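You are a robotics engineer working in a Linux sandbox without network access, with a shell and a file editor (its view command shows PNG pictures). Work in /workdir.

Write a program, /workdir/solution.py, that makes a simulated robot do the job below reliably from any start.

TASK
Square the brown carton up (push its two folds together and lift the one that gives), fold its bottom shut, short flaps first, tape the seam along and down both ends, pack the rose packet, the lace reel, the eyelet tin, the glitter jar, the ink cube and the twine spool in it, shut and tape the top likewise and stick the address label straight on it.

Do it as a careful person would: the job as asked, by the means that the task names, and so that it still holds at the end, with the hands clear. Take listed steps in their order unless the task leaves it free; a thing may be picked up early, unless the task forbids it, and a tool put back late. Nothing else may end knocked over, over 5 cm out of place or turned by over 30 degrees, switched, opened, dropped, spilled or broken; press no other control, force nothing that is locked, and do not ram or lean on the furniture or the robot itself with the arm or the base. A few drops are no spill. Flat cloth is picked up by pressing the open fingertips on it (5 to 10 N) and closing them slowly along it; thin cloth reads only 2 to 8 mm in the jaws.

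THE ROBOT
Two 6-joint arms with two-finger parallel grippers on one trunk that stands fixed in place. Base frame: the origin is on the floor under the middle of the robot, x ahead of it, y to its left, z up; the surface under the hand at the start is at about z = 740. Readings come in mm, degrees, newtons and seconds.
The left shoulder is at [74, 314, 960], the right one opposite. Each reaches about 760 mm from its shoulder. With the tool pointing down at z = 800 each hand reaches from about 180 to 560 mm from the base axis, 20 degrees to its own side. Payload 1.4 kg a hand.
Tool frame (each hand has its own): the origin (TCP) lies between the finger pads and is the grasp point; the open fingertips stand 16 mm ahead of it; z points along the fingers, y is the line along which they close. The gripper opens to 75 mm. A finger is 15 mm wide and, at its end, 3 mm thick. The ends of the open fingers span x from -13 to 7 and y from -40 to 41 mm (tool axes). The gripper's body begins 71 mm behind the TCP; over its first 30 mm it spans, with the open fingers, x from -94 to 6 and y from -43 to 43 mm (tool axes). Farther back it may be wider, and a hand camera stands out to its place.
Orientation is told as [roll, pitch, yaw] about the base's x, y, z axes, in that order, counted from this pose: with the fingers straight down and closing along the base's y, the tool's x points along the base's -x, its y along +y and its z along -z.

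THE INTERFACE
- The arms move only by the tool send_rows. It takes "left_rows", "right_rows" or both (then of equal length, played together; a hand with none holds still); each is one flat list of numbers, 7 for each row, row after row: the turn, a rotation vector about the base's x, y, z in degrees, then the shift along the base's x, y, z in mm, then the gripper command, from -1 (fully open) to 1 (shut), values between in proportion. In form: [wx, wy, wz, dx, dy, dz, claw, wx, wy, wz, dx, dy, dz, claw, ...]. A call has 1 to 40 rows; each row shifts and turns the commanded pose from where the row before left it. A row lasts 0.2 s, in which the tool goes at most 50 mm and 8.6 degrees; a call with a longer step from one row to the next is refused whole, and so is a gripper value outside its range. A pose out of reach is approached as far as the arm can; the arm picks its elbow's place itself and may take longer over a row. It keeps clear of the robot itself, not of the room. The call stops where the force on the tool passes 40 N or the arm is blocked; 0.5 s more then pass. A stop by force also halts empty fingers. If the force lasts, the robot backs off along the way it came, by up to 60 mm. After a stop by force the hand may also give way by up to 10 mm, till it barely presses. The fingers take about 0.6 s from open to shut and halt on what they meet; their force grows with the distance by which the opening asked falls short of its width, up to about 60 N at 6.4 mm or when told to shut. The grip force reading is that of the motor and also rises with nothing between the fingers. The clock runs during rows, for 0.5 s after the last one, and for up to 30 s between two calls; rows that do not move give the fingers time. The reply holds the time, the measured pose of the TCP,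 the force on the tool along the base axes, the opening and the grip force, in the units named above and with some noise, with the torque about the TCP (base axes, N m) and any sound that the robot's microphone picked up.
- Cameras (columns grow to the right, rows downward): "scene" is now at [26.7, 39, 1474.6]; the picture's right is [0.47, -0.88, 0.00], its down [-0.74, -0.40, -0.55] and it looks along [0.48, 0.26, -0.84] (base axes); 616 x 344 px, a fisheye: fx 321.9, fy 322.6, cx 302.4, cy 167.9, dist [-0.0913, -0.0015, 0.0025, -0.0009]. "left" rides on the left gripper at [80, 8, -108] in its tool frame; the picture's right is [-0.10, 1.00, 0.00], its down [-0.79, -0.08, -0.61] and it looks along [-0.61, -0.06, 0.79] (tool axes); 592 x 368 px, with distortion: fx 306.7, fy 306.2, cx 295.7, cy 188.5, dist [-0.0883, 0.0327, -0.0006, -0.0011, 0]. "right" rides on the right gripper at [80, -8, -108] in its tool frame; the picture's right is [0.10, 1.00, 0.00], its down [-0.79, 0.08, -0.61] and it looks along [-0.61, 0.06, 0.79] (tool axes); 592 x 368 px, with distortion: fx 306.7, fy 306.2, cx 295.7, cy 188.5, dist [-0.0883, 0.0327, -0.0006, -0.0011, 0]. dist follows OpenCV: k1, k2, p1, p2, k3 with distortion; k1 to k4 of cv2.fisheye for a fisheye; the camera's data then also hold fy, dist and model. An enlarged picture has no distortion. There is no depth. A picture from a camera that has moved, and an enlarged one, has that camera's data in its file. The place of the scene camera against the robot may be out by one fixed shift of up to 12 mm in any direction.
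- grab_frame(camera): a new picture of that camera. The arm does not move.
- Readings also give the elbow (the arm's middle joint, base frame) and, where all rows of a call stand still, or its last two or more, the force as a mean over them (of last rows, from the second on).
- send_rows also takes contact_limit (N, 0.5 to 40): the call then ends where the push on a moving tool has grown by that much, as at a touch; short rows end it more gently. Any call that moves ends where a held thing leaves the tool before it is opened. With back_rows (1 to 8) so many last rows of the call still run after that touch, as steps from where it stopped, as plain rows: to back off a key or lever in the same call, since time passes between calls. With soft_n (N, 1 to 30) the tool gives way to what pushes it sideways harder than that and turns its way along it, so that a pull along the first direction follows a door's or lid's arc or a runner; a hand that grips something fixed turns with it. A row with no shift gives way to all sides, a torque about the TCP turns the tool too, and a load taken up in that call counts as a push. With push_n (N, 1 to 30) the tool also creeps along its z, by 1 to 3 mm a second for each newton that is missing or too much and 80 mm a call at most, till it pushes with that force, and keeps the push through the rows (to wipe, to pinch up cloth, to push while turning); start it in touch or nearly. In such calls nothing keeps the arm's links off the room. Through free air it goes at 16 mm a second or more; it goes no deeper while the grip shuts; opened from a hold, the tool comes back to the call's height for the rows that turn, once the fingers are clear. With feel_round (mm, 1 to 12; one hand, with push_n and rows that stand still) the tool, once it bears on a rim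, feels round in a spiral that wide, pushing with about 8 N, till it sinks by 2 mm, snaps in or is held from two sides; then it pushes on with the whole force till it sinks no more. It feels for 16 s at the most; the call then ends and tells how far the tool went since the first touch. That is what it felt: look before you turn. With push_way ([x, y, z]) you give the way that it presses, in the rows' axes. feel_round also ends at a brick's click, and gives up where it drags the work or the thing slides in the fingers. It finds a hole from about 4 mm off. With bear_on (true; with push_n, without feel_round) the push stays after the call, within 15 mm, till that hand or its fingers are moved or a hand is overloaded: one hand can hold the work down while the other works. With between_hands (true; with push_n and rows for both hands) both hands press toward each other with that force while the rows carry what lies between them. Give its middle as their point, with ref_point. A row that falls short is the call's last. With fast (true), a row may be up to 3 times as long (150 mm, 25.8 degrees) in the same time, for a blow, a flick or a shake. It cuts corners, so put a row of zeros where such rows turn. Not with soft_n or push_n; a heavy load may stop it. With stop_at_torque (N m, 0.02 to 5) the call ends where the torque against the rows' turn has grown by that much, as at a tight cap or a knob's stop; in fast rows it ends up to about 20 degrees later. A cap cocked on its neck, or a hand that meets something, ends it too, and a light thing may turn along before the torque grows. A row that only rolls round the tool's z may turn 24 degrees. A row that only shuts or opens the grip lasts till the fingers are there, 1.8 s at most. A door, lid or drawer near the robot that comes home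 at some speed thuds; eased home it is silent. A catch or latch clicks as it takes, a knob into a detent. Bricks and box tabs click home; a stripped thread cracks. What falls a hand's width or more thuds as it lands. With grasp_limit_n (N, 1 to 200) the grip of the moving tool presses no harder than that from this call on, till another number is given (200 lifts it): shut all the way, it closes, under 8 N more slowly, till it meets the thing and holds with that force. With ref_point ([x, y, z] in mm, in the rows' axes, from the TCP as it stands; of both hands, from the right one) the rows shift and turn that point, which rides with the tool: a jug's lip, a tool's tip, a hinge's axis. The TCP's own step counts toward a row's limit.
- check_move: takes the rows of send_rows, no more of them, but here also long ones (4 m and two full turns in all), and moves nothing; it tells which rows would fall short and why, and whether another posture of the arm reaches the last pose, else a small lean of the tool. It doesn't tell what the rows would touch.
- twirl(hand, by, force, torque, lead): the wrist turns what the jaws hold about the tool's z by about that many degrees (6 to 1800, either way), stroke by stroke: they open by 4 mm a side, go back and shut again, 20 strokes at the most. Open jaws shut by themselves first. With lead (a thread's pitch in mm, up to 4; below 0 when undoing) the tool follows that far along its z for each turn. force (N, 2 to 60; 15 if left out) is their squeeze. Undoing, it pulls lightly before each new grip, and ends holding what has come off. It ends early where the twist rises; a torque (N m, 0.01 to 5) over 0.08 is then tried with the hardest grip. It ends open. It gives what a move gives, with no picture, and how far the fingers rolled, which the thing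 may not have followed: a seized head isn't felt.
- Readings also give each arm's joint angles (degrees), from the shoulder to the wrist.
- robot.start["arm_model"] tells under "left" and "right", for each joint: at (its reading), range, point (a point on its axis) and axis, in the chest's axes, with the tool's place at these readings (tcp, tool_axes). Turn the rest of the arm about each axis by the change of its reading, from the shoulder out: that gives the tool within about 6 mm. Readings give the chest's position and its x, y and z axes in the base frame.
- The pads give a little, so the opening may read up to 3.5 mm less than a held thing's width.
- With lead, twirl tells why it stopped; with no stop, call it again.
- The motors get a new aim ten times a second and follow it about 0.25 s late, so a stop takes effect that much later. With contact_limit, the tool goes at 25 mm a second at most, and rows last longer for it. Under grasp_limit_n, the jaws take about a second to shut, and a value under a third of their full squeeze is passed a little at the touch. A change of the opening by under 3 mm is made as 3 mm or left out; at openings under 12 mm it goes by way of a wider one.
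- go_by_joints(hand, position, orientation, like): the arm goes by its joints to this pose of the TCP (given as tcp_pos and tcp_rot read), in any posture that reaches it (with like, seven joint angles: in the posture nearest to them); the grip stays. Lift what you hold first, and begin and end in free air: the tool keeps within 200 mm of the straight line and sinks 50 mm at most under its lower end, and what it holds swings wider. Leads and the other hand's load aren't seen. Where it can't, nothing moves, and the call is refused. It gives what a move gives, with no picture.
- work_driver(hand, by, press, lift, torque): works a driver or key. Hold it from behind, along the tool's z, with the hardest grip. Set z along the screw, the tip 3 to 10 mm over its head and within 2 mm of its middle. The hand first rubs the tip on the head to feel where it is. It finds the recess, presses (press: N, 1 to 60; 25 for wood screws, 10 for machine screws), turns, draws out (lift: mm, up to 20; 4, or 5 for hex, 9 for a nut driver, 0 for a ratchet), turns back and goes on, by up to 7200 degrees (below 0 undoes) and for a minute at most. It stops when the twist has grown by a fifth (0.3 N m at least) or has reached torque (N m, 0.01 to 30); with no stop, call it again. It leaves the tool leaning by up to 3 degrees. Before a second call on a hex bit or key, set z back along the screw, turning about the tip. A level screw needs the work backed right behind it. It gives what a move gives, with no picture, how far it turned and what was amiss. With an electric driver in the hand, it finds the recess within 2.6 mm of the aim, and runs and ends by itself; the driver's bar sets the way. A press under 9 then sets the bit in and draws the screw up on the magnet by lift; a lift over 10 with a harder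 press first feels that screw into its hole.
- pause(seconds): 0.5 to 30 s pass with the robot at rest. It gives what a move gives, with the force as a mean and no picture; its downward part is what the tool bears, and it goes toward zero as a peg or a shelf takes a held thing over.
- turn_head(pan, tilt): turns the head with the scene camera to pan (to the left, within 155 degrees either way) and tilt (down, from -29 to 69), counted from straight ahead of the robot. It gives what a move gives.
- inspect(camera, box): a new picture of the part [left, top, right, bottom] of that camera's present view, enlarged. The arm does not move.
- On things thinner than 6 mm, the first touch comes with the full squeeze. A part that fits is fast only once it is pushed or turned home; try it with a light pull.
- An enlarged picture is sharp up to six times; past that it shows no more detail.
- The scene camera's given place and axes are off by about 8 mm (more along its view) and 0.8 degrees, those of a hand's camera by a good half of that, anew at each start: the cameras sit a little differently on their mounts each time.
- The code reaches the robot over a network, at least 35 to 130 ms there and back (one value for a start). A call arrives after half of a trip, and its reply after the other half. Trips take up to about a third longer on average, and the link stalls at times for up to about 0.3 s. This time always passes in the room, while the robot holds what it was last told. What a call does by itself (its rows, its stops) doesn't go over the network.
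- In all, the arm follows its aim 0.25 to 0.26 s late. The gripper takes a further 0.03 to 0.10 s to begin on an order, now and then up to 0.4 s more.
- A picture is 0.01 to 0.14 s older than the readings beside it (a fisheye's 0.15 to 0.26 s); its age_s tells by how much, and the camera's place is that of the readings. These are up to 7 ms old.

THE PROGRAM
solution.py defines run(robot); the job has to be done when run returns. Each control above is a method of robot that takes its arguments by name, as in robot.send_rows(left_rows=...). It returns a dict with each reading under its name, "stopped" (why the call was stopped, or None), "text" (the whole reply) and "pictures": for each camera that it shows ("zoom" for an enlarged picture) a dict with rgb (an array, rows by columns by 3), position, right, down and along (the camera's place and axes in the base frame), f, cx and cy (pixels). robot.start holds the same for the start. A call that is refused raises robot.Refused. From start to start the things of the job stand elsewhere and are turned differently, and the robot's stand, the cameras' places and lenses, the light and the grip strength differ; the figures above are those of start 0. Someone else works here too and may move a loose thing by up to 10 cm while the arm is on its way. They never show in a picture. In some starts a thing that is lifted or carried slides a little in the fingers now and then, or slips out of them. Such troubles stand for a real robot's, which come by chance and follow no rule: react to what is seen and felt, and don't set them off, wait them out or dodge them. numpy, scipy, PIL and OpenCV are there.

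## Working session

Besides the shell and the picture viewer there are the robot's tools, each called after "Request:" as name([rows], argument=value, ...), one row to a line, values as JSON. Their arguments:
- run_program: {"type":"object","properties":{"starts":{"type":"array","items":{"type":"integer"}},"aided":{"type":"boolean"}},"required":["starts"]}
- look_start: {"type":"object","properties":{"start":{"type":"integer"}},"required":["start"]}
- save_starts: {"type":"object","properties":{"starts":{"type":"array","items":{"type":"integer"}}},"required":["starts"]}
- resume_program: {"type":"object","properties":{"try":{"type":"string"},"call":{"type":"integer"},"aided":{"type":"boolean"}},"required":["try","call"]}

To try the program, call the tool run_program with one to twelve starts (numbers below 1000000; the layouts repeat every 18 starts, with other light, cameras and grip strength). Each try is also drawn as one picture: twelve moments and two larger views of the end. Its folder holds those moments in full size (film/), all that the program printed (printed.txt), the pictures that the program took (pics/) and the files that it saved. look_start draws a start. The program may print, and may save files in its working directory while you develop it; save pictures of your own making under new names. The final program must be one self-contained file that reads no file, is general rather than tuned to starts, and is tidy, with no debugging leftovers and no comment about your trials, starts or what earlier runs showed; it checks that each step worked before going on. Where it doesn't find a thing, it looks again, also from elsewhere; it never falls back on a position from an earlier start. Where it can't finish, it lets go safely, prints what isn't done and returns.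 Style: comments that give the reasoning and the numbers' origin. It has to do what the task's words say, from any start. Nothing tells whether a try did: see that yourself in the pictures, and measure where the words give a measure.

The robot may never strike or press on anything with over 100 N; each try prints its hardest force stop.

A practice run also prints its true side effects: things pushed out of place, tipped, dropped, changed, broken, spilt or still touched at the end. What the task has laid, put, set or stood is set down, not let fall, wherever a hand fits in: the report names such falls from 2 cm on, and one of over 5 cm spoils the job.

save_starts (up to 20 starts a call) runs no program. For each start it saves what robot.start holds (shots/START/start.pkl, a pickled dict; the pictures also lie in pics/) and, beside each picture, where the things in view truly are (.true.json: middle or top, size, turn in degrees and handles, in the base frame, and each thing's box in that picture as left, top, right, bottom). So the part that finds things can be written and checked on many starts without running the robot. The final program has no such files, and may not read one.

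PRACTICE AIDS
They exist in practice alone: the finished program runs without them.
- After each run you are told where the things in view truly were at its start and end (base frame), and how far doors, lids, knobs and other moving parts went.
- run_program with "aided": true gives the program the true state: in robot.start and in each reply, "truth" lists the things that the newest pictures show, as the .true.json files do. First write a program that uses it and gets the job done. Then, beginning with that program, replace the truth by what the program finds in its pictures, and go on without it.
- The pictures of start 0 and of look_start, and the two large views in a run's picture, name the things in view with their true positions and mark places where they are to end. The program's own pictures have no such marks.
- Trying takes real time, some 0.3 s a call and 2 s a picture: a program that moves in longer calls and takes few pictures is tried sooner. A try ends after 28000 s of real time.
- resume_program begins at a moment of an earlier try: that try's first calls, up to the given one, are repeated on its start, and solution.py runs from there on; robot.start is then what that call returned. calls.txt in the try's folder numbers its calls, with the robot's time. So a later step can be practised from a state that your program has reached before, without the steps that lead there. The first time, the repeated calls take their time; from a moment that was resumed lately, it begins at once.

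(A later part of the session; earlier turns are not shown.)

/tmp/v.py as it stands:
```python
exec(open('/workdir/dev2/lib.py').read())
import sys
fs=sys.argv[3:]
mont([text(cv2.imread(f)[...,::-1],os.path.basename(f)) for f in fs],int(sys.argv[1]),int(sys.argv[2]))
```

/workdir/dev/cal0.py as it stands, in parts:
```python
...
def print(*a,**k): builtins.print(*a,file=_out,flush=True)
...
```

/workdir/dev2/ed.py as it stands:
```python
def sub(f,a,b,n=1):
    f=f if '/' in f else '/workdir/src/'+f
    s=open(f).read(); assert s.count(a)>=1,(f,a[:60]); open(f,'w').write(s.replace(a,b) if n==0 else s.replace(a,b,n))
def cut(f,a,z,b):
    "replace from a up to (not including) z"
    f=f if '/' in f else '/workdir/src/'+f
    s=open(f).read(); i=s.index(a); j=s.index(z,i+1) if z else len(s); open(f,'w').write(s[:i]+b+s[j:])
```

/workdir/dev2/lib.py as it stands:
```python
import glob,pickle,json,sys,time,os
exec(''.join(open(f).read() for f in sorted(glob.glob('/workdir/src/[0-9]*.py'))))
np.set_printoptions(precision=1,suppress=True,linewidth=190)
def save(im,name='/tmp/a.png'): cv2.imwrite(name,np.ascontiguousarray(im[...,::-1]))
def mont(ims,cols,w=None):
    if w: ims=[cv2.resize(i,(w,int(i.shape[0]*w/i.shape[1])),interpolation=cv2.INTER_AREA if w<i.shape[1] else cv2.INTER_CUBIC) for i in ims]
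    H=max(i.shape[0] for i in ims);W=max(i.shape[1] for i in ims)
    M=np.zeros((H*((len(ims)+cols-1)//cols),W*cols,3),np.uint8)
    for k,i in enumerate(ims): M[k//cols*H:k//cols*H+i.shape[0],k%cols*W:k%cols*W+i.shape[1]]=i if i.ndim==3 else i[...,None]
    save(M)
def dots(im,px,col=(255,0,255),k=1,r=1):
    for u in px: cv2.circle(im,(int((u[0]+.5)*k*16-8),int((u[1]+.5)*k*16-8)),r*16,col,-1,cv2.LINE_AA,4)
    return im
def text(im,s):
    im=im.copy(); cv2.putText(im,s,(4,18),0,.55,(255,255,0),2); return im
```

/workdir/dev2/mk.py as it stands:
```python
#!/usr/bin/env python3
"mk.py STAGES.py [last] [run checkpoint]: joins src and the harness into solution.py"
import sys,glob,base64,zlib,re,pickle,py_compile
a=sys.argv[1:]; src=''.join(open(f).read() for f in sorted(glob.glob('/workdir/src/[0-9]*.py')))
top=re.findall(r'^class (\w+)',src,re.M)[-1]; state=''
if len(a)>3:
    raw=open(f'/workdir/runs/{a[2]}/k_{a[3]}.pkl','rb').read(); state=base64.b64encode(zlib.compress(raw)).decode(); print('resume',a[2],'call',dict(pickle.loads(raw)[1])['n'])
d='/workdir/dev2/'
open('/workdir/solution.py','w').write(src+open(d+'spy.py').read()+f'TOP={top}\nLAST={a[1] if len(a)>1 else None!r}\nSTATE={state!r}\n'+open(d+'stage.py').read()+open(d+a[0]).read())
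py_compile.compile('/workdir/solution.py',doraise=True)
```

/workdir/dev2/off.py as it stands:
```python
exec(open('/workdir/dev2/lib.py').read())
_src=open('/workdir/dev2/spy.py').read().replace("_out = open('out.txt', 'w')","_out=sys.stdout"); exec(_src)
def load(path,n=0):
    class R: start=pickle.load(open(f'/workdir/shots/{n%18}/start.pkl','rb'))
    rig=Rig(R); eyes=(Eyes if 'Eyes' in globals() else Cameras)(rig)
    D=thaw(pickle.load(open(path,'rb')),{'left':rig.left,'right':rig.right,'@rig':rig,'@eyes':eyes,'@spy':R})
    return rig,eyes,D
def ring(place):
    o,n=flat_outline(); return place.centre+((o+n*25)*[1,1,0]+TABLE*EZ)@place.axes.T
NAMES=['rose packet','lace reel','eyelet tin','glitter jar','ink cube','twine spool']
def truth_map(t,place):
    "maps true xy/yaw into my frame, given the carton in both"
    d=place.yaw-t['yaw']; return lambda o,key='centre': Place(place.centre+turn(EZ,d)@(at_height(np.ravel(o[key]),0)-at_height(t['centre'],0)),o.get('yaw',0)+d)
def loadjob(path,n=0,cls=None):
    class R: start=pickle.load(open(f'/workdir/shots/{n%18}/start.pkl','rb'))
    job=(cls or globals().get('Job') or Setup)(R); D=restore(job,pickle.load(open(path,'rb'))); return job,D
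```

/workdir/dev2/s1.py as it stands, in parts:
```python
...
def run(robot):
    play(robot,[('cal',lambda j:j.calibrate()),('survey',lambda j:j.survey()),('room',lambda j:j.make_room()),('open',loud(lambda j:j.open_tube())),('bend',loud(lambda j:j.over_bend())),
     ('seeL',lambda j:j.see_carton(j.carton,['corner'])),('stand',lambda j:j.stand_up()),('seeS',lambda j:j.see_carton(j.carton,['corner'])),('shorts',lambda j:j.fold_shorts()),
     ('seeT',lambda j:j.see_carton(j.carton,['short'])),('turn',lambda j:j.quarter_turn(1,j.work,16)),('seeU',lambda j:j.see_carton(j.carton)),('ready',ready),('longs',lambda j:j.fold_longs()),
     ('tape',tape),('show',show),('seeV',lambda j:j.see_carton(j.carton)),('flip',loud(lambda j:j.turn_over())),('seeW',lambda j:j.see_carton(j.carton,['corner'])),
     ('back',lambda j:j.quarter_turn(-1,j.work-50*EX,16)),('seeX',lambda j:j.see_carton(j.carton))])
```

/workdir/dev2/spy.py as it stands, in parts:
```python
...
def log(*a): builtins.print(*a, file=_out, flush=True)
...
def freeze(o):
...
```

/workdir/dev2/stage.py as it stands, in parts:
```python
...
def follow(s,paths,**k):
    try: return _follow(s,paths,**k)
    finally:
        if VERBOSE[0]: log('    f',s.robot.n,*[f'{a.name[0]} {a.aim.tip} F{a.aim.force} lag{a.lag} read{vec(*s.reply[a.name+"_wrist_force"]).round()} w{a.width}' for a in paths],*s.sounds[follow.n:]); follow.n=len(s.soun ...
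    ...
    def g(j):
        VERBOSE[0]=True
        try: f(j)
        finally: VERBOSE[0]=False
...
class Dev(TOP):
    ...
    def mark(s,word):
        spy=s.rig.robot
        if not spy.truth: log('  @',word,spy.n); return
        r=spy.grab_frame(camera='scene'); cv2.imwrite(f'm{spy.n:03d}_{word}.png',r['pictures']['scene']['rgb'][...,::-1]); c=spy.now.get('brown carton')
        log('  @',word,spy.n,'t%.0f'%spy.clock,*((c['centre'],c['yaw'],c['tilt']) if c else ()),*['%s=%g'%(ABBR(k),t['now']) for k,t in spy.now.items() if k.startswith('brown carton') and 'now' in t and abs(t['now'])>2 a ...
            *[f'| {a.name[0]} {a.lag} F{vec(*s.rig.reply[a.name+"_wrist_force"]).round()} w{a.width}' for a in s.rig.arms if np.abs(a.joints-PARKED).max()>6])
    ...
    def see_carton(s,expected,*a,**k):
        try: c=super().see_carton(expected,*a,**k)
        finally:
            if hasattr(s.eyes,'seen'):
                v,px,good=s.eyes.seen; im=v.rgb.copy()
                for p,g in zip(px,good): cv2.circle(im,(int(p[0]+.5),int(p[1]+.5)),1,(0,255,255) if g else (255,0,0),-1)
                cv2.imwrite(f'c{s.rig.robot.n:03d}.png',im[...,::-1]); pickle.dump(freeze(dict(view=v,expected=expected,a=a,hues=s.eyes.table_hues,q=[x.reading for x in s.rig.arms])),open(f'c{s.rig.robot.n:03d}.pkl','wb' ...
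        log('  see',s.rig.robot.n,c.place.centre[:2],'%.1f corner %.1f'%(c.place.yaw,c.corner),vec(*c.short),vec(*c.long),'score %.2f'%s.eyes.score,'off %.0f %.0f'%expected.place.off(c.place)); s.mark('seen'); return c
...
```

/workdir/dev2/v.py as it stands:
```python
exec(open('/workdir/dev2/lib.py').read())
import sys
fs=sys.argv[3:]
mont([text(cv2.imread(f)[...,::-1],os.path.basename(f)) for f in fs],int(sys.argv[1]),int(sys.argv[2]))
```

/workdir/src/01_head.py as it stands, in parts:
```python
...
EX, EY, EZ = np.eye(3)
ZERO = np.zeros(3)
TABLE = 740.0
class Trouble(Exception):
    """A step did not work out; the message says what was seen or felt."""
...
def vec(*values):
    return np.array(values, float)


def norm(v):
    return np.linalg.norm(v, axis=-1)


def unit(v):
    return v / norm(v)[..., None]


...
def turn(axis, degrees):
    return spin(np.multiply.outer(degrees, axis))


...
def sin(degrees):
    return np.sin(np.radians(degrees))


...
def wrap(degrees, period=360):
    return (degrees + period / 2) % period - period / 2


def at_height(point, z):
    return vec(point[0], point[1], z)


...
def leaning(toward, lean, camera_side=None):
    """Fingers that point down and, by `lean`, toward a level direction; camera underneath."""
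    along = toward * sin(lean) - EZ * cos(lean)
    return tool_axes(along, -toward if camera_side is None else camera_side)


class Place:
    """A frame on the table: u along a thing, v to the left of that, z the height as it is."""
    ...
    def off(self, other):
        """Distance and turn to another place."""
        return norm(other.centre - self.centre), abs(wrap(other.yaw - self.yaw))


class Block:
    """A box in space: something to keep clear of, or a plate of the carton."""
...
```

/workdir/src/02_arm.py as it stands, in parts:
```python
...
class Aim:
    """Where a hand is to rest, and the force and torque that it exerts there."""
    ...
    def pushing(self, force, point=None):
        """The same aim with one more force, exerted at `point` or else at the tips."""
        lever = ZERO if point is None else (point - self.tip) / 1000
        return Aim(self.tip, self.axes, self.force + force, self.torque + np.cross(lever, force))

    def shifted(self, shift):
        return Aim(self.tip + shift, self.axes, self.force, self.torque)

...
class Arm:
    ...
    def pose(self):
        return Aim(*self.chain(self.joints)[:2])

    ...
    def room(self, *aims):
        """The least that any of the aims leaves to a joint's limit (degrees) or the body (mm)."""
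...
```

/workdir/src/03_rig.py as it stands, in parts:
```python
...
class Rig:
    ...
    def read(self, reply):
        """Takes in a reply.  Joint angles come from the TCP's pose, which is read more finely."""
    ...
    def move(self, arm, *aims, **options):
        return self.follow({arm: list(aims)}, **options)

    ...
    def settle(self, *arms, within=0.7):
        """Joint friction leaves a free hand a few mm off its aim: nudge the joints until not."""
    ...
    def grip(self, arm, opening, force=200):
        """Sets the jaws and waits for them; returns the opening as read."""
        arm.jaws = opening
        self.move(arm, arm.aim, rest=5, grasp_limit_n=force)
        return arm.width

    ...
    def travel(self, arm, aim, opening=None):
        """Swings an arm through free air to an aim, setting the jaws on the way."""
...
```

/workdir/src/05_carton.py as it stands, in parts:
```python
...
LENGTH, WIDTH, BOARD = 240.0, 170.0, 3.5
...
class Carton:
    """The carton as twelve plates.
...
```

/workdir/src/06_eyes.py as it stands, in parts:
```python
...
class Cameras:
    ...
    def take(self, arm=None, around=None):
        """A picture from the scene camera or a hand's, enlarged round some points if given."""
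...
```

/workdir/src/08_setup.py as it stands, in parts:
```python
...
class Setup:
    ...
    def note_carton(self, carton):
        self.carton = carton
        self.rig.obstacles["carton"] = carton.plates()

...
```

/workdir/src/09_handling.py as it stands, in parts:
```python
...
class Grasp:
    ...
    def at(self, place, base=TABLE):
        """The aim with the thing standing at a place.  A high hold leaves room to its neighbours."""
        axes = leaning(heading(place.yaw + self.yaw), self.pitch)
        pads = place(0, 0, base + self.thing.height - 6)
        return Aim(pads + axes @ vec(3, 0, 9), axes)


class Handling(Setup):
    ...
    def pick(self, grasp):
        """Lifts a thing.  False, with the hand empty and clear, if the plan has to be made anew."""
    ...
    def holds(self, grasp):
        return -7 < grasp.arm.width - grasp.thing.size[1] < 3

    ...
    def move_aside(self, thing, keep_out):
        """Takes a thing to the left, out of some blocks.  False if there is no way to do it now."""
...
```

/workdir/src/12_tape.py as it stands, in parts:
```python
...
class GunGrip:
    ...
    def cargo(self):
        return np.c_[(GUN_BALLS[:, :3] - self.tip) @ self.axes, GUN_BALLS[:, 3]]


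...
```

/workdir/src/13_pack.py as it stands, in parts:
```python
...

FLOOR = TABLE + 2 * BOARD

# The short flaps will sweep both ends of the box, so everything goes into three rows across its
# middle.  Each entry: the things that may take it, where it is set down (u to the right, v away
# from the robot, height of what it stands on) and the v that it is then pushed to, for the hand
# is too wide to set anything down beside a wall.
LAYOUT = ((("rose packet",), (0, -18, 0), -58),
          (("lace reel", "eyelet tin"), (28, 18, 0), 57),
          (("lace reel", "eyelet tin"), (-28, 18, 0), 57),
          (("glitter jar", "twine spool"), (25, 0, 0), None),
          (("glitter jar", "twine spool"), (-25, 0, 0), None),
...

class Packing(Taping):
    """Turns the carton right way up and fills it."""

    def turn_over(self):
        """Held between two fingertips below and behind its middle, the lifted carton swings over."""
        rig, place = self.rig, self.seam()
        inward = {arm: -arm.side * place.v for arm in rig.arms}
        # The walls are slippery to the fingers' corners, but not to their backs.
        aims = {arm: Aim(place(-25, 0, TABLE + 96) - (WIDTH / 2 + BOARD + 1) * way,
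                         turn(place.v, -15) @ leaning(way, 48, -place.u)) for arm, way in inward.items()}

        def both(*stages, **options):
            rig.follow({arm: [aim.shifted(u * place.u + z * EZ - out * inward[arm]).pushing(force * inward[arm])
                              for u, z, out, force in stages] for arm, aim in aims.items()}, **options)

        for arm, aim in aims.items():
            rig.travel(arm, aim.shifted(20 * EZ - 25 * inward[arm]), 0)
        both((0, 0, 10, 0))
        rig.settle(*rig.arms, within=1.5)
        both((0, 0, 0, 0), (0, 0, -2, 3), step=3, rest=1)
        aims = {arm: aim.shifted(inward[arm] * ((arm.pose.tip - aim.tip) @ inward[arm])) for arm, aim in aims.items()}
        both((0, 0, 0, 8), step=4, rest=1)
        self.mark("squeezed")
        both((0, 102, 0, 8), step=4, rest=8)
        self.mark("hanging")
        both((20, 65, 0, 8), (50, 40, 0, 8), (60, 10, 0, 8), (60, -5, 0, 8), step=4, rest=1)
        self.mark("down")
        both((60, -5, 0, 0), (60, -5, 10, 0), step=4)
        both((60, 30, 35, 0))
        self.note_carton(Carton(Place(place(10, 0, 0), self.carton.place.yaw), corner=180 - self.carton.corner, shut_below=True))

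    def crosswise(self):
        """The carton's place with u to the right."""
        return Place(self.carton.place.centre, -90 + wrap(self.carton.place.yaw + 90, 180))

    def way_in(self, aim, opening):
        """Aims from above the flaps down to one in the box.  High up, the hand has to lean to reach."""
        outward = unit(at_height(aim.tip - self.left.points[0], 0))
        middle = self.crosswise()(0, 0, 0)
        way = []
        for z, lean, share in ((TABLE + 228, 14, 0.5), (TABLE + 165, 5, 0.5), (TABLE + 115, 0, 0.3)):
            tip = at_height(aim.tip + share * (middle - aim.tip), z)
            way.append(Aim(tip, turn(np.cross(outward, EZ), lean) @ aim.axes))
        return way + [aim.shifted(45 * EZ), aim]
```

Request:
resume_program(try="065_start0", call=317, aided=true)

```text
start 0: the program ran to its end; ended at 720 s after 34 calls; force stops 0; side effects: none; picture: runs/066_start0/film.png
truly, at the start (base frame, mm): brown carton middle [405.0, 35.0, 742.0], turned -90.0 degrees; rose packet middle [387.0, 220.0, 757.0], turned 75.0 degrees; brown carton inside top [360.0, 35.0, 828.0], turned -90.0 degrees; lace reel middle [267.0, 219.0, 753.0], turned 16.0 degrees; eyelet tin middle [332.0, 386.0, 753.0], turned 11.0 degrees; glitter jar middle [620.0, 325.0, 759.0], turned 45.0 degrees; ink cube middle [603.0, 218.0, 752.0], turned 109.0 degrees; twine spool middle [607.0, 117.0, 759.0], turned -140.0 degrees; address label middle [640.0, -180.0, 815.0], turned -90.0 degrees; brown carton back bottom flap middle [311.0, -135.0, 752.0], turned to 0.0 degrees (shut 90.0, open 0.0); brown carton front bottom flap middle [311.0, 35.0, 742.0], turned to 0.0 degrees (shut 90.0, open 0.0); brown carton left bottom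 flap middle [315.0, 70.0, 749.0], turned to 0.0 degrees (shut 90.0, open 0.0); brown carton back wall middle [405.0, -135.0, 752.0], turned to 178.0 degrees (shut 90.0, open 0.0); brown carton left wall middle [405.0, 70.0, 749.0], turned to 2.0 degrees (shut 90.0, open 0.0); brown carton back top flap middle [499.0, -135.0, 752.0], turned to 0.0 degrees (shut 90.0, open 0.0); second stapler arm middle [417.0, 485.0, 781.0], turned to -0.0 degrees (shut 0.0, open 9.0)
truly, at the end (base frame, mm): brown carton middle [266.0, -9.0, 792.0], turned 91.0 degrees; rose packet middle [439.0, 373.0, 757.0], turned 11.0 degrees; brown carton inside top [352.0, -7.0, 748.0], turned 91.0 degrees; lace reel middle [267.0, 219.0, 753.0], turned 16.0 degrees; eyelet tin middle [332.0, 386.0, 753.0], turned 11.0 degrees; glitter jar middle [620.0, 325.0, 759.0], turned 45.0 degrees; ink cube middle [603.0, 218.0, 752.0], turned 109.0 degrees; twine spool middle [471.0, 277.0, 759.0], turned -124.0 degrees; address label middle [640.0, -180.0, 815.0], turned -90.0 degrees; second stapler arm middle [417.0, 485.0, 781.0], turned to -0.0 degrees (shut 0.0, open 9.0); parcel tape roll middle [435.0, -590.0, 764.0], turned -90.0 degrees; stapler middle [415.0, 485.0, 756.0], turned -5.0 degrees; red tape gun middle [324.0, -317.0, 769.0], turned 65.0 degrees
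truly, parts that move: brown carton back bottom flap turns from 90 (shut) to 0 (open) degrees: 0 at the start, 0 to 90.5 on the way, 90.3 at the end; brown carton front bottom flap turns from 90 (shut) to 0 (open) degrees: 0 at the start, 0 to 90.4 on the way, 90.3 at the end; brown carton left bottom flap turns from 90 (shut) to 0 (open) degrees: 0 at the start, 0 to 97 on the way, 92.5 at the end; brown carton back wall turns from 90 (shut) to 0 (open) degrees: 178 at the start, 92.1 to 178 on the way, 92.1 at the end; brown carton left wall turns from 90 (shut) to 0 (open) degrees: 2 at the start, 2 to 87.9 on the way, 87.9 at the end; brown carton back top flap turns from 90 (shut) to 0 (open) degrees: 0 at the start, -2.6 to 0.9 on the way, 0.9 at the end; second stapler arm turns from 0 (shut) to 9 (open) degrees: -0 at the start, -0 to -0 on the way, -0 at the end; brown carton left top flap turns from 90 (shut) to 0 (open) degrees: 0.3 at the start, 0.3 to 0.3 on the way, 0.3 at the end
```

```bash
cd /workdir/runs/066_start0; cut -c1-240 out.txt; python3 ../../dev2/v.py 5 370 m*squeezed* m*hanging* m*down* c*.png
```

```text
  see 319 [393.8 -10.5] 1.0 corner 88.0 [90.  90.1] [90.  90.7] score 0.91 off 2 1
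  @ seen 320 t644 [395.0, -92.0, 876.0] 2.0 90
== seeV call 320 t644
    f 323 l [367.2  88.6 836. ] F[0. 0. 0.] lag[-2.2 -2.2 -2.9] read[-2.  2.  2.] w0.0 r [ 370.5 -110.4  836. ] F[0. 0. 0.] lag[-0.3 -1.1  3.3] read[ 1. -1.  1.] w0.0 heard: rip heard: rip heard: rip heard: rip heard: rip heard: rip heard: 
    f 324 l [367.2  88.6 836. ] F[0. 0. 0.] lag[-0.3 -0.1 -2.1] read[-1.  0. -0.] w0.0 r [ 370.5 -110.4  836. ] F[0. 0. 0.] lag[-0.8 -0.2  0. ] read[-2. -1.  1.] w0.0
    f 325 l [367.2  88.6 836. ] F[0. 0. 0.] lag[-1.   0.3  0.3] read[ 0. -1. -1.] w0.0
    f 326 l [367.4  76.6 836. ] F[ 0.1 -3.   0. ] lag[1.1 1.7 1.4] read[-2.  3. -0.] w0.0 r [370.3 -98.4 836. ] F[-0.1  3.   0. ] lag[-0.3 -1.1 -1.1] read[-2. -4.  0.] w0.0
    f 327 l [367.3  78.3 836. ] F[ 0.1 -8.   0. ] lag[0.5 0.2 1.8] read[ 2.  5. -2.] w0.0 r [370.3 -99.5 836. ] F[-0.1  8.   0. ] lag[-1.1 -0.2 -0.9] read[ 4. -5. -2.] w0.0
  @ squeezed 328 t660 [394.0, -93.0, 877.0] 2.0 90 bbf=90.4 fbf=90.4 lbf=97 lw=87.8 | l [0.5 0.2 1.8] F[ 2.  5. -2.] w0.0 | r [-1.1 -0.2 -0.9] F[ 4. -5. -2.] w0.0
    f 329 l [367.3  78.3 938. ] F[ 0.1 -8.   0. ] lag[-3.8 -0.5  1.9] read[ 0.  7. -1.] w0.0 r [370.3 -99.5 938. ] F[-0.1  8.   0. ] lag[-1.7 -0.3 -1.5] read[-0. -6. -2.] w0.0
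  @ hanging 330 t668 [395.0, -92.0, 881.0] 180.0 89 fbf=90.3 lw=87.9 bbf=90.4 lbf=94.5 rbf=94.6 | l [-3.8 -0.5  1.9] F[ 0.  7. -1.] w0.0 | r [-1.7 -0.3 -1.5] F[-0. -6. -2.] w0.0
    f 331 l [427.3  79.3 831. ] F[ 0.1 -8.   0. ] lag[-1.  -0.2  3. ] read[-1.  6.  2.] w0.0 r [430.3 -98.5 831. ] F[-0.1  8.   0. ] lag[-1.1  0.  -0.7] read[-0. -7.  0.] w0.0
  @ down 332 t676 [457.0, -92.0, 816.0] -178.0 91 fbf=90.3 bbf=90.4 rbf=93.6 rw=87.9 lbf=92.8 | l [-1.  -0.2  3. ] F[-1.  6.  2.] w0.0 | r [-1.1  0.  -0.7] F[-0. -7.  0.] w0.0
    f 333 l [427.2  89.3 831. ] F[0. 0. 0.] lag[1.3 0.  2.4] read[ 1. -1. -1.] w0.0 r [ 430.5 -108.5  831. ] F[0. 0. 0.] lag[ 0.6  0.2 -2.1] read[-1.  0. -2.] w0.0
    f 334 l [426.8 114.2 866. ] F[0. 0. 0.] lag[-0.  -0.1  1.1] read[ 1.  0. -2.] w0.0 r [ 430.9 -133.5  866. ] F[0. 0. 0.] lag[ 0.1  0.  -2.9] read[ 0.  2. -1.] w0.0
== flip call 334 t679
  see 337 [448.5 -10.3] 0.1 corner 92.3 [0.  1.1] [0.2 0.3] score 0.90 off 45 1
  @ seen 338 t688 [454.0, -92.0, 792.0] -179.0 90
== seeW call 338 t688
== back call 348 t714
  see 350 [350.7  -7.9] -89.5 corner 92.2 [1.3 0.8] [0.2 2.1] score 0.99 off 6 0
  @ seen 351 t720 [266.0, -9.0, 792.0] 91.0 90
== seeX call 351 t720
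real 106
```

View /tmp/a.png

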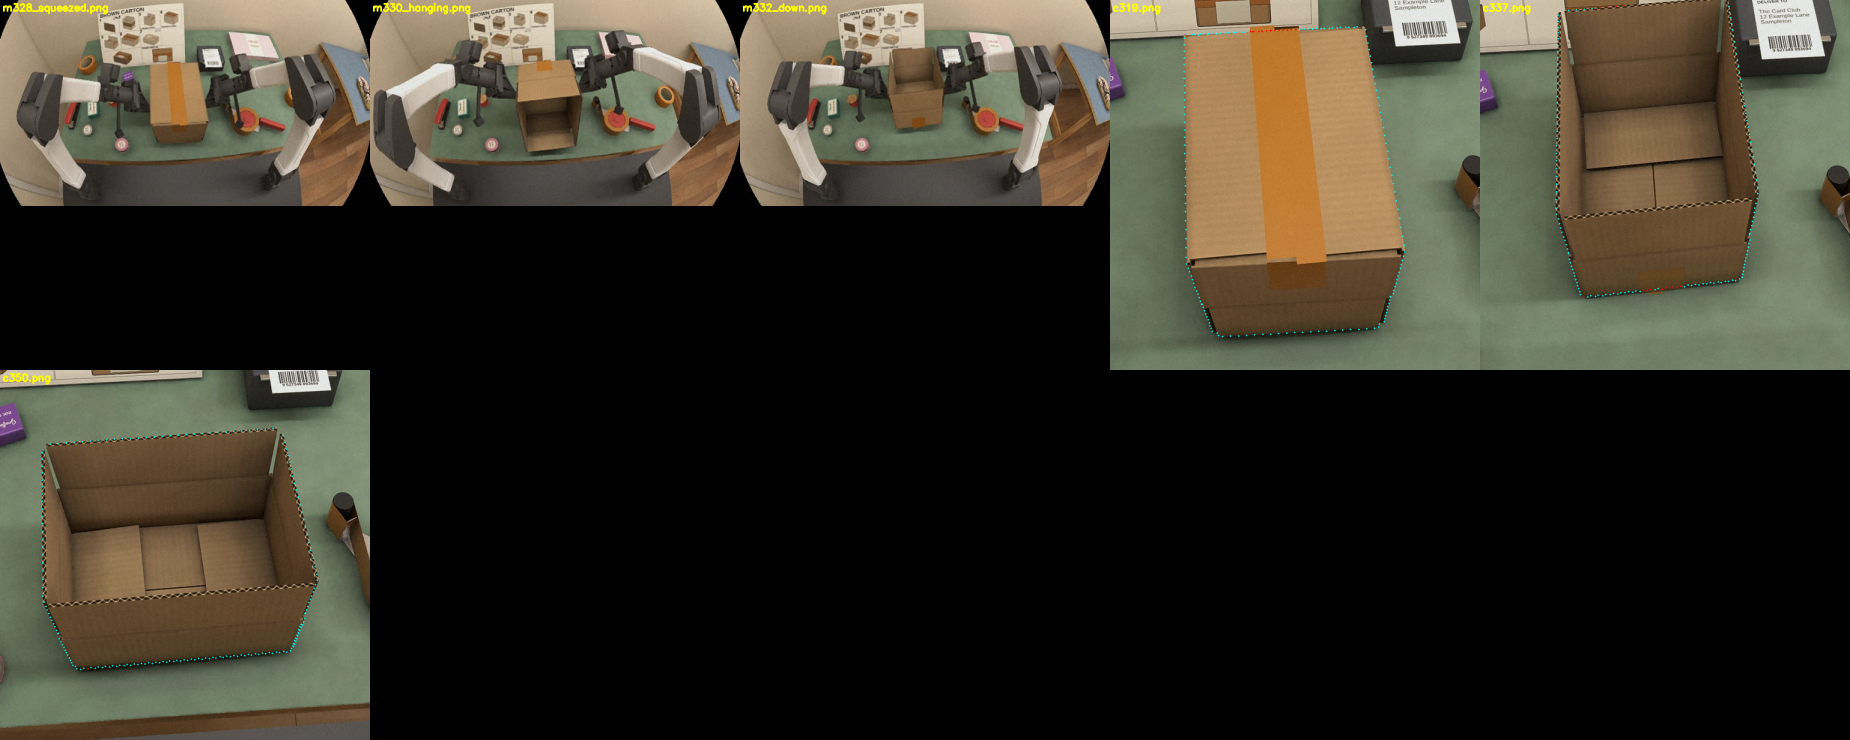

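```bash
cd /workdir/dev2; cat > /tmp/t.py <<'E'
exec(open('/workdir/dev2/off.py').read())
job,D=loadjob('/workdir/runs/065_start0/k_show.pkl',0,Packing)
for y in (-45,20):
  p=Place(vec(395,y,0),0)
  for u,z in ((0,0),(0,102),(30,70),(60,40),(60,-5)):
    print(y,u,z,[[int(a.room(Aim(p(u-25,a.side*89.5,836+z),turn(p.v,t)@leaning(-a.side*p.v,48,-p.u)).pushing(-a.side*8*p.v))) for a in job.rig.arms] for t in (-35,-25,-15,0,15,25,35)])
E
python3 /tmp/t.py
```

```text
-45 0 0 [[33, 31], [41, 37], [45, 36], [39, 34], [35, 33], [32, 24], [24, 12]]
-45 0 102 [[44, 38], [48, 37], [45, 36], [39, 34], [32, 17], [20, 6], [7, -4]]
-45 30 70 [[46, 38], [47, 36], [44, 36], [39, 34], [32, 19], [19, 6], [5, -5]]
-45 60 40 [[49, 37], [46, 36], [43, 35], [39, 34], [31, 19], [16, 4], [0, -10]]
-45 60 -5 [[48, 37], [46, 36], [43, 35], [39, 34], [34, 26], [23, 11], [6, -4]]
20 0 0 [[30, 32], [39, 40], [39, 41], [36, 37], [34, 33], [27, 30], [14, 21]]
20 0 102 [[42, 43], [41, 44], [39, 41], [36, 37], [20, 28], [8, 17], [0, 5]]
20 30 70 [[42, 45], [40, 43], [39, 40], [36, 36], [22, 29], [9, 16], [-2, 3]]
20 60 40 [[42, 45], [40, 42], [38, 40], [36, 36], [21, 28], [6, 14], [-7, -2]]
20 60 -5 [[42, 45], [40, 42], [38, 40], [36, 36], [29, 33], [13, 21], [0, 4]]
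```

```bash
cd /workdir/dev2; cat > /tmp/e.py <<'E'
exec(open('/workdir/dev2/ed.py').read())
sub('09_handling.py','base + self.thing.height - 6)','base + self.thing.height - 8)')
cut('13_pack.py','FLOOR =','class Packing','''FLOOR = TABLE + 2 * BOARD

# The short flaps will sweep both ends of the box, so everything goes into three rows across its
# middle.  For each place: u (to the right) and v (away from the robot) where a thing is set
# down, the height of what it stands on, and the least and most that the hand can lean there.
PLACES = {"lace reel": (-23, 18, 0, (-8, -4)), "eyelet tin": (31, 18, 0, (11, 20)), "rose packet": (0, -20, 0, (-4, 6)),
          "glitter jar": (27, 1, 0, (9, 19)), "twine spool": (-21, 1, 0, (-8, -3)), "ink cube": (3, 1, 38, (-4, 8))}


''')
cut('13_pack.py','''        # The walls are slippery''','''        self.note_carton(Carton(Place(place(10''','''        spots = {arm: place(-25, 0, TABLE + 96) - (WIDTH / 2 + BOARD + 1) * way for arm, way in inward.items()}

        def aim(arm, u, z, twist, out=0, force=0):
            # The walls are slippery to the fingers' corners, but not to their backs.
            return Aim(spots[arm] + u * place.u + z * EZ - out * inward[arm],
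                       turn(place.v, twist) @ leaning(inward[arm], 48, -place.u)).pushing(force * inward[arm])

        def both(*stages, **options):
            rig.follow({arm: [aim(arm, *stage) for stage in stages] for arm in rig.arms}, **options)

        for arm in rig.arms:
            rig.travel(arm, aim(arm, 0, 20, -22, 25), 0)
        both((0, 0, -22, 10))
        rig.settle(*rig.arms, within=1.5)
        both((0, 0, -22), (0, 0, -22, -2, 3), step=3, rest=1)
        for arm, way in inward.items():
            spots[arm] = spots[arm] + way * ((arm.pose.tip - spots[arm]) @ way)
        both((0, 0, -22, 0, 8), step=4, rest=1)
        both((0, 104, -22, 0, 8), step=4, rest=5)
        self.mark("hanging")
        # Friction stops it a third short of upright; the hands turn it on, and the table does the rest.
        both((0, 104, 12, 0, 8), step=8, rest=2)
        self.mark("twisted")
        both((15, 80, 12, 0, 8), (50, 60, 12, 0, 8), (65, 40, 12, 0, 8), step=4)
        self.mark("low")
        both((65, 15, 12, 0, 8), (60, -5, 12, 0, 8), step=4, rest=1)
        self.mark("down")
        both((60, -5, 12), (60, -5, 12, 10), step=4)
        both((60, 30, 0, 35))
''')
sub('13_pack.py','place(10, 0, 0), self.carton.place.yaw','place(35, 0, 0), self.carton.place.yaw')
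cut('13_pack.py','    def way_in(',None,'''    def way_in(self, aim):
        """Aims from above the flaps down to near one in the box.  High up, the hand must lean to reach."""
        outward = unit(at_height(aim.tip - self.left.points[0], 0))
        middle = self.crosswise()(0, 0, 0)
        return [Aim(at_height(aim.tip + share * (middle - aim.tip), TABLE + z), turn(np.cross(outward, EZ), lean) @ aim.axes)
                for z, lean, share in ((235, 16, 0.5), (165, 5, 0.5), (115, 0, 0.3), (90, 0, 0))]

    def in_box(self, grasp):
        """The aim that sets a held thing on its place, tilted if the hand cannot lean as it did."""
        box, thing = self.crosswise(), grasp.thing
        u, v, height, leans = PLACES[thing.name]
        lean = np.clip(grasp.pitch, *leans)
        tilt = lean - grasp.pitch
        foot = box(u, v, FLOOR + height + thing.size[0] / 2 * sin(abs(tilt)))
        own = Place(ZERO, box.yaw - grasp.yaw)
        upright, rotation = grasp.at(own, 0), turn(box.v, -tilt)
        return Aim(foot + rotation @ upright.tip, rotation @ upright.axes)

    def take_for_packing(self, thing):
        """Picks a thing up with a lean that suits its place in the box."""
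        low, high = PLACES[thing.name][3]
        for _ in range(6):
            grasps = [g for g in self.grasps(self.left, thing, thing.place) if low - 16 <= g.pitch <= high + 16]
            if not grasps and not self.move_aside(thing, self.round_carton()):
                break
            grasp = min(grasps, key=lambda g: max(low - g.pitch, g.pitch - high, 0) // 6, default=None)
            if grasp and self.pick(grasp):
                return grasp
        raise Trouble(f"the left hand gets no hold on the {thing.name}")

    def round_carton(self):
        box = self.crosswise()
        return [Block(box(200, 0, TABLE), box.axes, (LENGTH / 2 + 255, 190, 50))]

    def pack_thing(self, thing):
        rig, arm = self.rig, self.left
        grasp = self.take_for_packing(thing)
        self.see_carton(self.carton, park=False)
        aim = self.in_box(grasp)
        way = self.way_in(aim)
        rig.travel(arm, way[0])
        if not self.holds(grasp):
            raise Trouble(f"the {thing.name} slipped out of the fingers")
        rig.move(arm, *way[1:], step=15)
        rig.settle(arm, within=1.2)
        rig.move(arm, aim.shifted(10 * EZ), step=8)
        rig.move(arm, aim.shifted(-EZ), step=3)
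        self.mark("set")
        rig.grip(arm, thing.size[1] + 6)
        arm.cargo = arm.cargo[:0]
        rig.move(arm, aim.shifted(30 * EZ), step=8)
        u, v = PLACES[thing.name][:2]
        if abs(v) > 5:
            self.push_to_wall(thing, u, v, aim.axes)
        rig.move(arm, *way[::-1], step=20)
        self.packed(thing)

    def push_to_wall(self, thing, u, v, axes):
        """The hand is too wide to set a thing down by a wall, so the shut fingers push it there."""
        rig, arm, box, side = self.rig, self.left, self.crosswise(), np.sign(v)
        # The fingers' backs slope; they meet its upper edge 8 mm from their middle.
        first, last = abs(v) - thing.size[1] / 2 - 8 - 5, WIDTH / 2 - thing.size[1] - 8
        aims = [Aim(box(u, side * at, FLOOR + thing.height - 13) + 3 * axes[:, 0], axes) for at in (first, last)]
        rig.grip(arm, 0)
        rig.move(arm, aims[0].shifted(28 * EZ), aims[0], step=8)
        rig.move(arm, aims[1], step=4)
        rig.settle(arm, within=1.5)
        self.mark("pushed")
        rig.move(arm, aims[1].shifted(20 * EZ - 4 * side * box.v))

    def packed(self, thing):
        pass

    def pack(self):
        for name in PLACES:
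            self.pack_thing(next(item for item in self.items if item.name == name))
''')
E
python3 /tmp/e.py; cat >> stage.py <<'E'
def _packed(s,thing):
    v=s.eyes.take(s.left); n=s.rig.robot.n; cv2.imwrite(f'p{n:03d}.png',v.rgb[...,::-1]); box=s.crosswise(); T=s.rig.robot.now
    pickle.dump(freeze(dict(view=v,box=box,truth=T,hues=s.eyes.table_hues)),open(f'p{n:03d}.pkl','wb'))
    c=T.get('brown carton inside'); 
    if c: o=Place(vec(*(c.get('centre') or c.get('top'))),-90+wrap(c['yaw']+90,180)); log('  packed',thing.name,n,*[f"| {i.name} {(vec(*T[i.name]['centre'])-o(0,0,FLOOR+i.height/2))@o.axes} {T[i.name]['tilt']}" for i in s.items if i.name in T and norm((T[i.name]['centre']-o.centre)[:2])<130])
Dev.packed=_packed
E
sed -i "s/('seeX',lambda j:j.see_carton(j.carton))\]/('seeX',lambda j:j.see_carton(j.carton)),('pack',lambda j:j.pack())]/; s/loud(lambda j:j.turn_over())/lambda j:j.turn_over()/" s1.py;  ./mk.py s1.py pack 066_start0 seeV
```

```text
resume 066_start0 call 320
```

Request:
resume_program(try="066_start0", call=320, aided=true)

```text
start 0: the program ran to its end; ended at 751 s after 49 calls; force stops 1, the hardest at 43 N; side effects: order lace is still touched; order box right is still touched; order box right top is still touched; picture: runs/067_start0/film.png
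truly, at the start (base frame, mm): brown carton middle [405.0, 35.0, 742.0], turned -90.0 degrees; rose packet middle [387.0, 220.0, 757.0], turned 75.0 degrees; brown carton inside top [360.0, 35.0, 828.0], turned -90.0 degrees; lace reel middle [267.0, 219.0, 753.0], turned 16.0 degrees; eyelet tin middle [332.0, 386.0, 753.0], turned 11.0 degrees; glitter jar middle [620.0, 325.0, 759.0], turned 45.0 degrees; ink cube middle [603.0, 218.0, 752.0], turned 109.0 degrees; twine spool middle [607.0, 117.0, 759.0], turned -140.0 degrees; address label middle [640.0, -180.0, 815.0], turned -90.0 degrees; brown carton back bottom flap middle [311.0, -135.0, 752.0], turned to 0.0 degrees (shut 90.0, open 0.0); brown carton front bottom flap middle [311.0, 35.0, 742.0], turned to 0.0 degrees (shut 90.0, open 0.0); brown carton left bottom flap middle [315.0, 70.0, 749.0], turned to 0.0 degrees (shut 90.0, open 0.0); brown carton back wall middle [405.0, -135.0, 752.0], turned to 178.0 degrees (shut 90.0, open 0.0); brown carton left wall middle [405.0, 70.0, 749.0], turned to 2.0 degrees (shut 90.0, open 0.0); brown carton back top flap middle [499.0, -135.0, 752.0], turned to 0.0 degrees (shut 90.0, open 0.0); second stapler arm middle [417.0, 485.0, 781.0], turned to -0.0 degrees (shut 0.0, open 9.0)
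truly, at the end (base frame, mm): brown carton middle [277.0, -147.0, 792.0], turned 94.0 degrees; rose packet middle [439.0, 373.0, 757.0], turned 11.0 degrees; brown carton inside top [364.0, -142.0, 748.0], turned 94.0 degrees; lace reel middle [369.0, 29.0, 811.0], turned -29.0 degrees; eyelet tin middle [332.0, 386.0, 753.0], turned 11.0 degrees; glitter jar middle [620.0, 325.0, 759.0], turned 45.0 degrees; ink cube middle [603.0, 218.0, 752.0], turned 109.0 degrees; twine spool middle [471.0, 277.0, 759.0], turned -124.0 degrees; address label middle [640.0, -180.0, 815.0], turned -90.0 degrees; brown carton right wall middle [356.0, -17.0, 792.0], turned to 87.8 degrees (shut 90.0, open 0.0); brown carton right top flap middle [360.0, -58.0, 851.0], turned to 74.0 degrees (shut 90.0, open 0.0); brown carton right bottom flap middle [360.0, -60.0, 748.0], turned to 92.7 degrees (shut 90.0, open 0.0); brown carton back wall middle [450.0, -130.0, 792.0], turned to 92.2 degrees (shut 90.0, open 0.0); brown carton back bottom flap middle [407.0, -133.0, 742.0], turned to 90.3 degrees (shut 90.0, open 0.0); brown carton back top flap middle [450.0, -130.0, 886.0], turned to 0.4 degrees (shut 90.0, open 0.0); brown carton front bottom flap middle [320.0, -144.0, 742.0], turned to 90.3 degrees (shut 90.0, open 0.0)
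truly, parts that move: brown carton back bottom flap turns from 90 (shut) to 0 (open) degrees: 0 at the start, 0 to 90.4 on the way, 90.3 at the end; brown carton front bottom flap turns from 90 (shut) to 0 (open) degrees: 0 at the start, 0 to 90.4 on the way, 90.3 at the end; brown carton left bottom flap turns from 90 (shut) to 0 (open) degrees: 0 at the start, 0 to 97 on the way, 92.9 at the end; brown carton back wall turns from 90 (shut) to 0 (open) degrees: 178 at the start, 92.2 to 178 on the way, 92.2 at the end; brown carton left wall turns from 90 (shut) to 0 (open) degrees: 2 at the start, 2 to 87.8 on the way, 87.8 at the end; brown carton back top flap turns from 90 (shut) to 0 (open) degrees: 0 at the start, -2.5 to 0.5 on the way, 0.4 at the end; second stapler arm turns from 0 (shut) to 9 (open) degrees: -0 at the start, -0 to -0 on the way, -0 at the end; brown carton left top flap turns from 90 (shut) to 0 (open) degrees: 0.3 at the start, 0.3 to 0.3 on the way, 0.3 at the end
```

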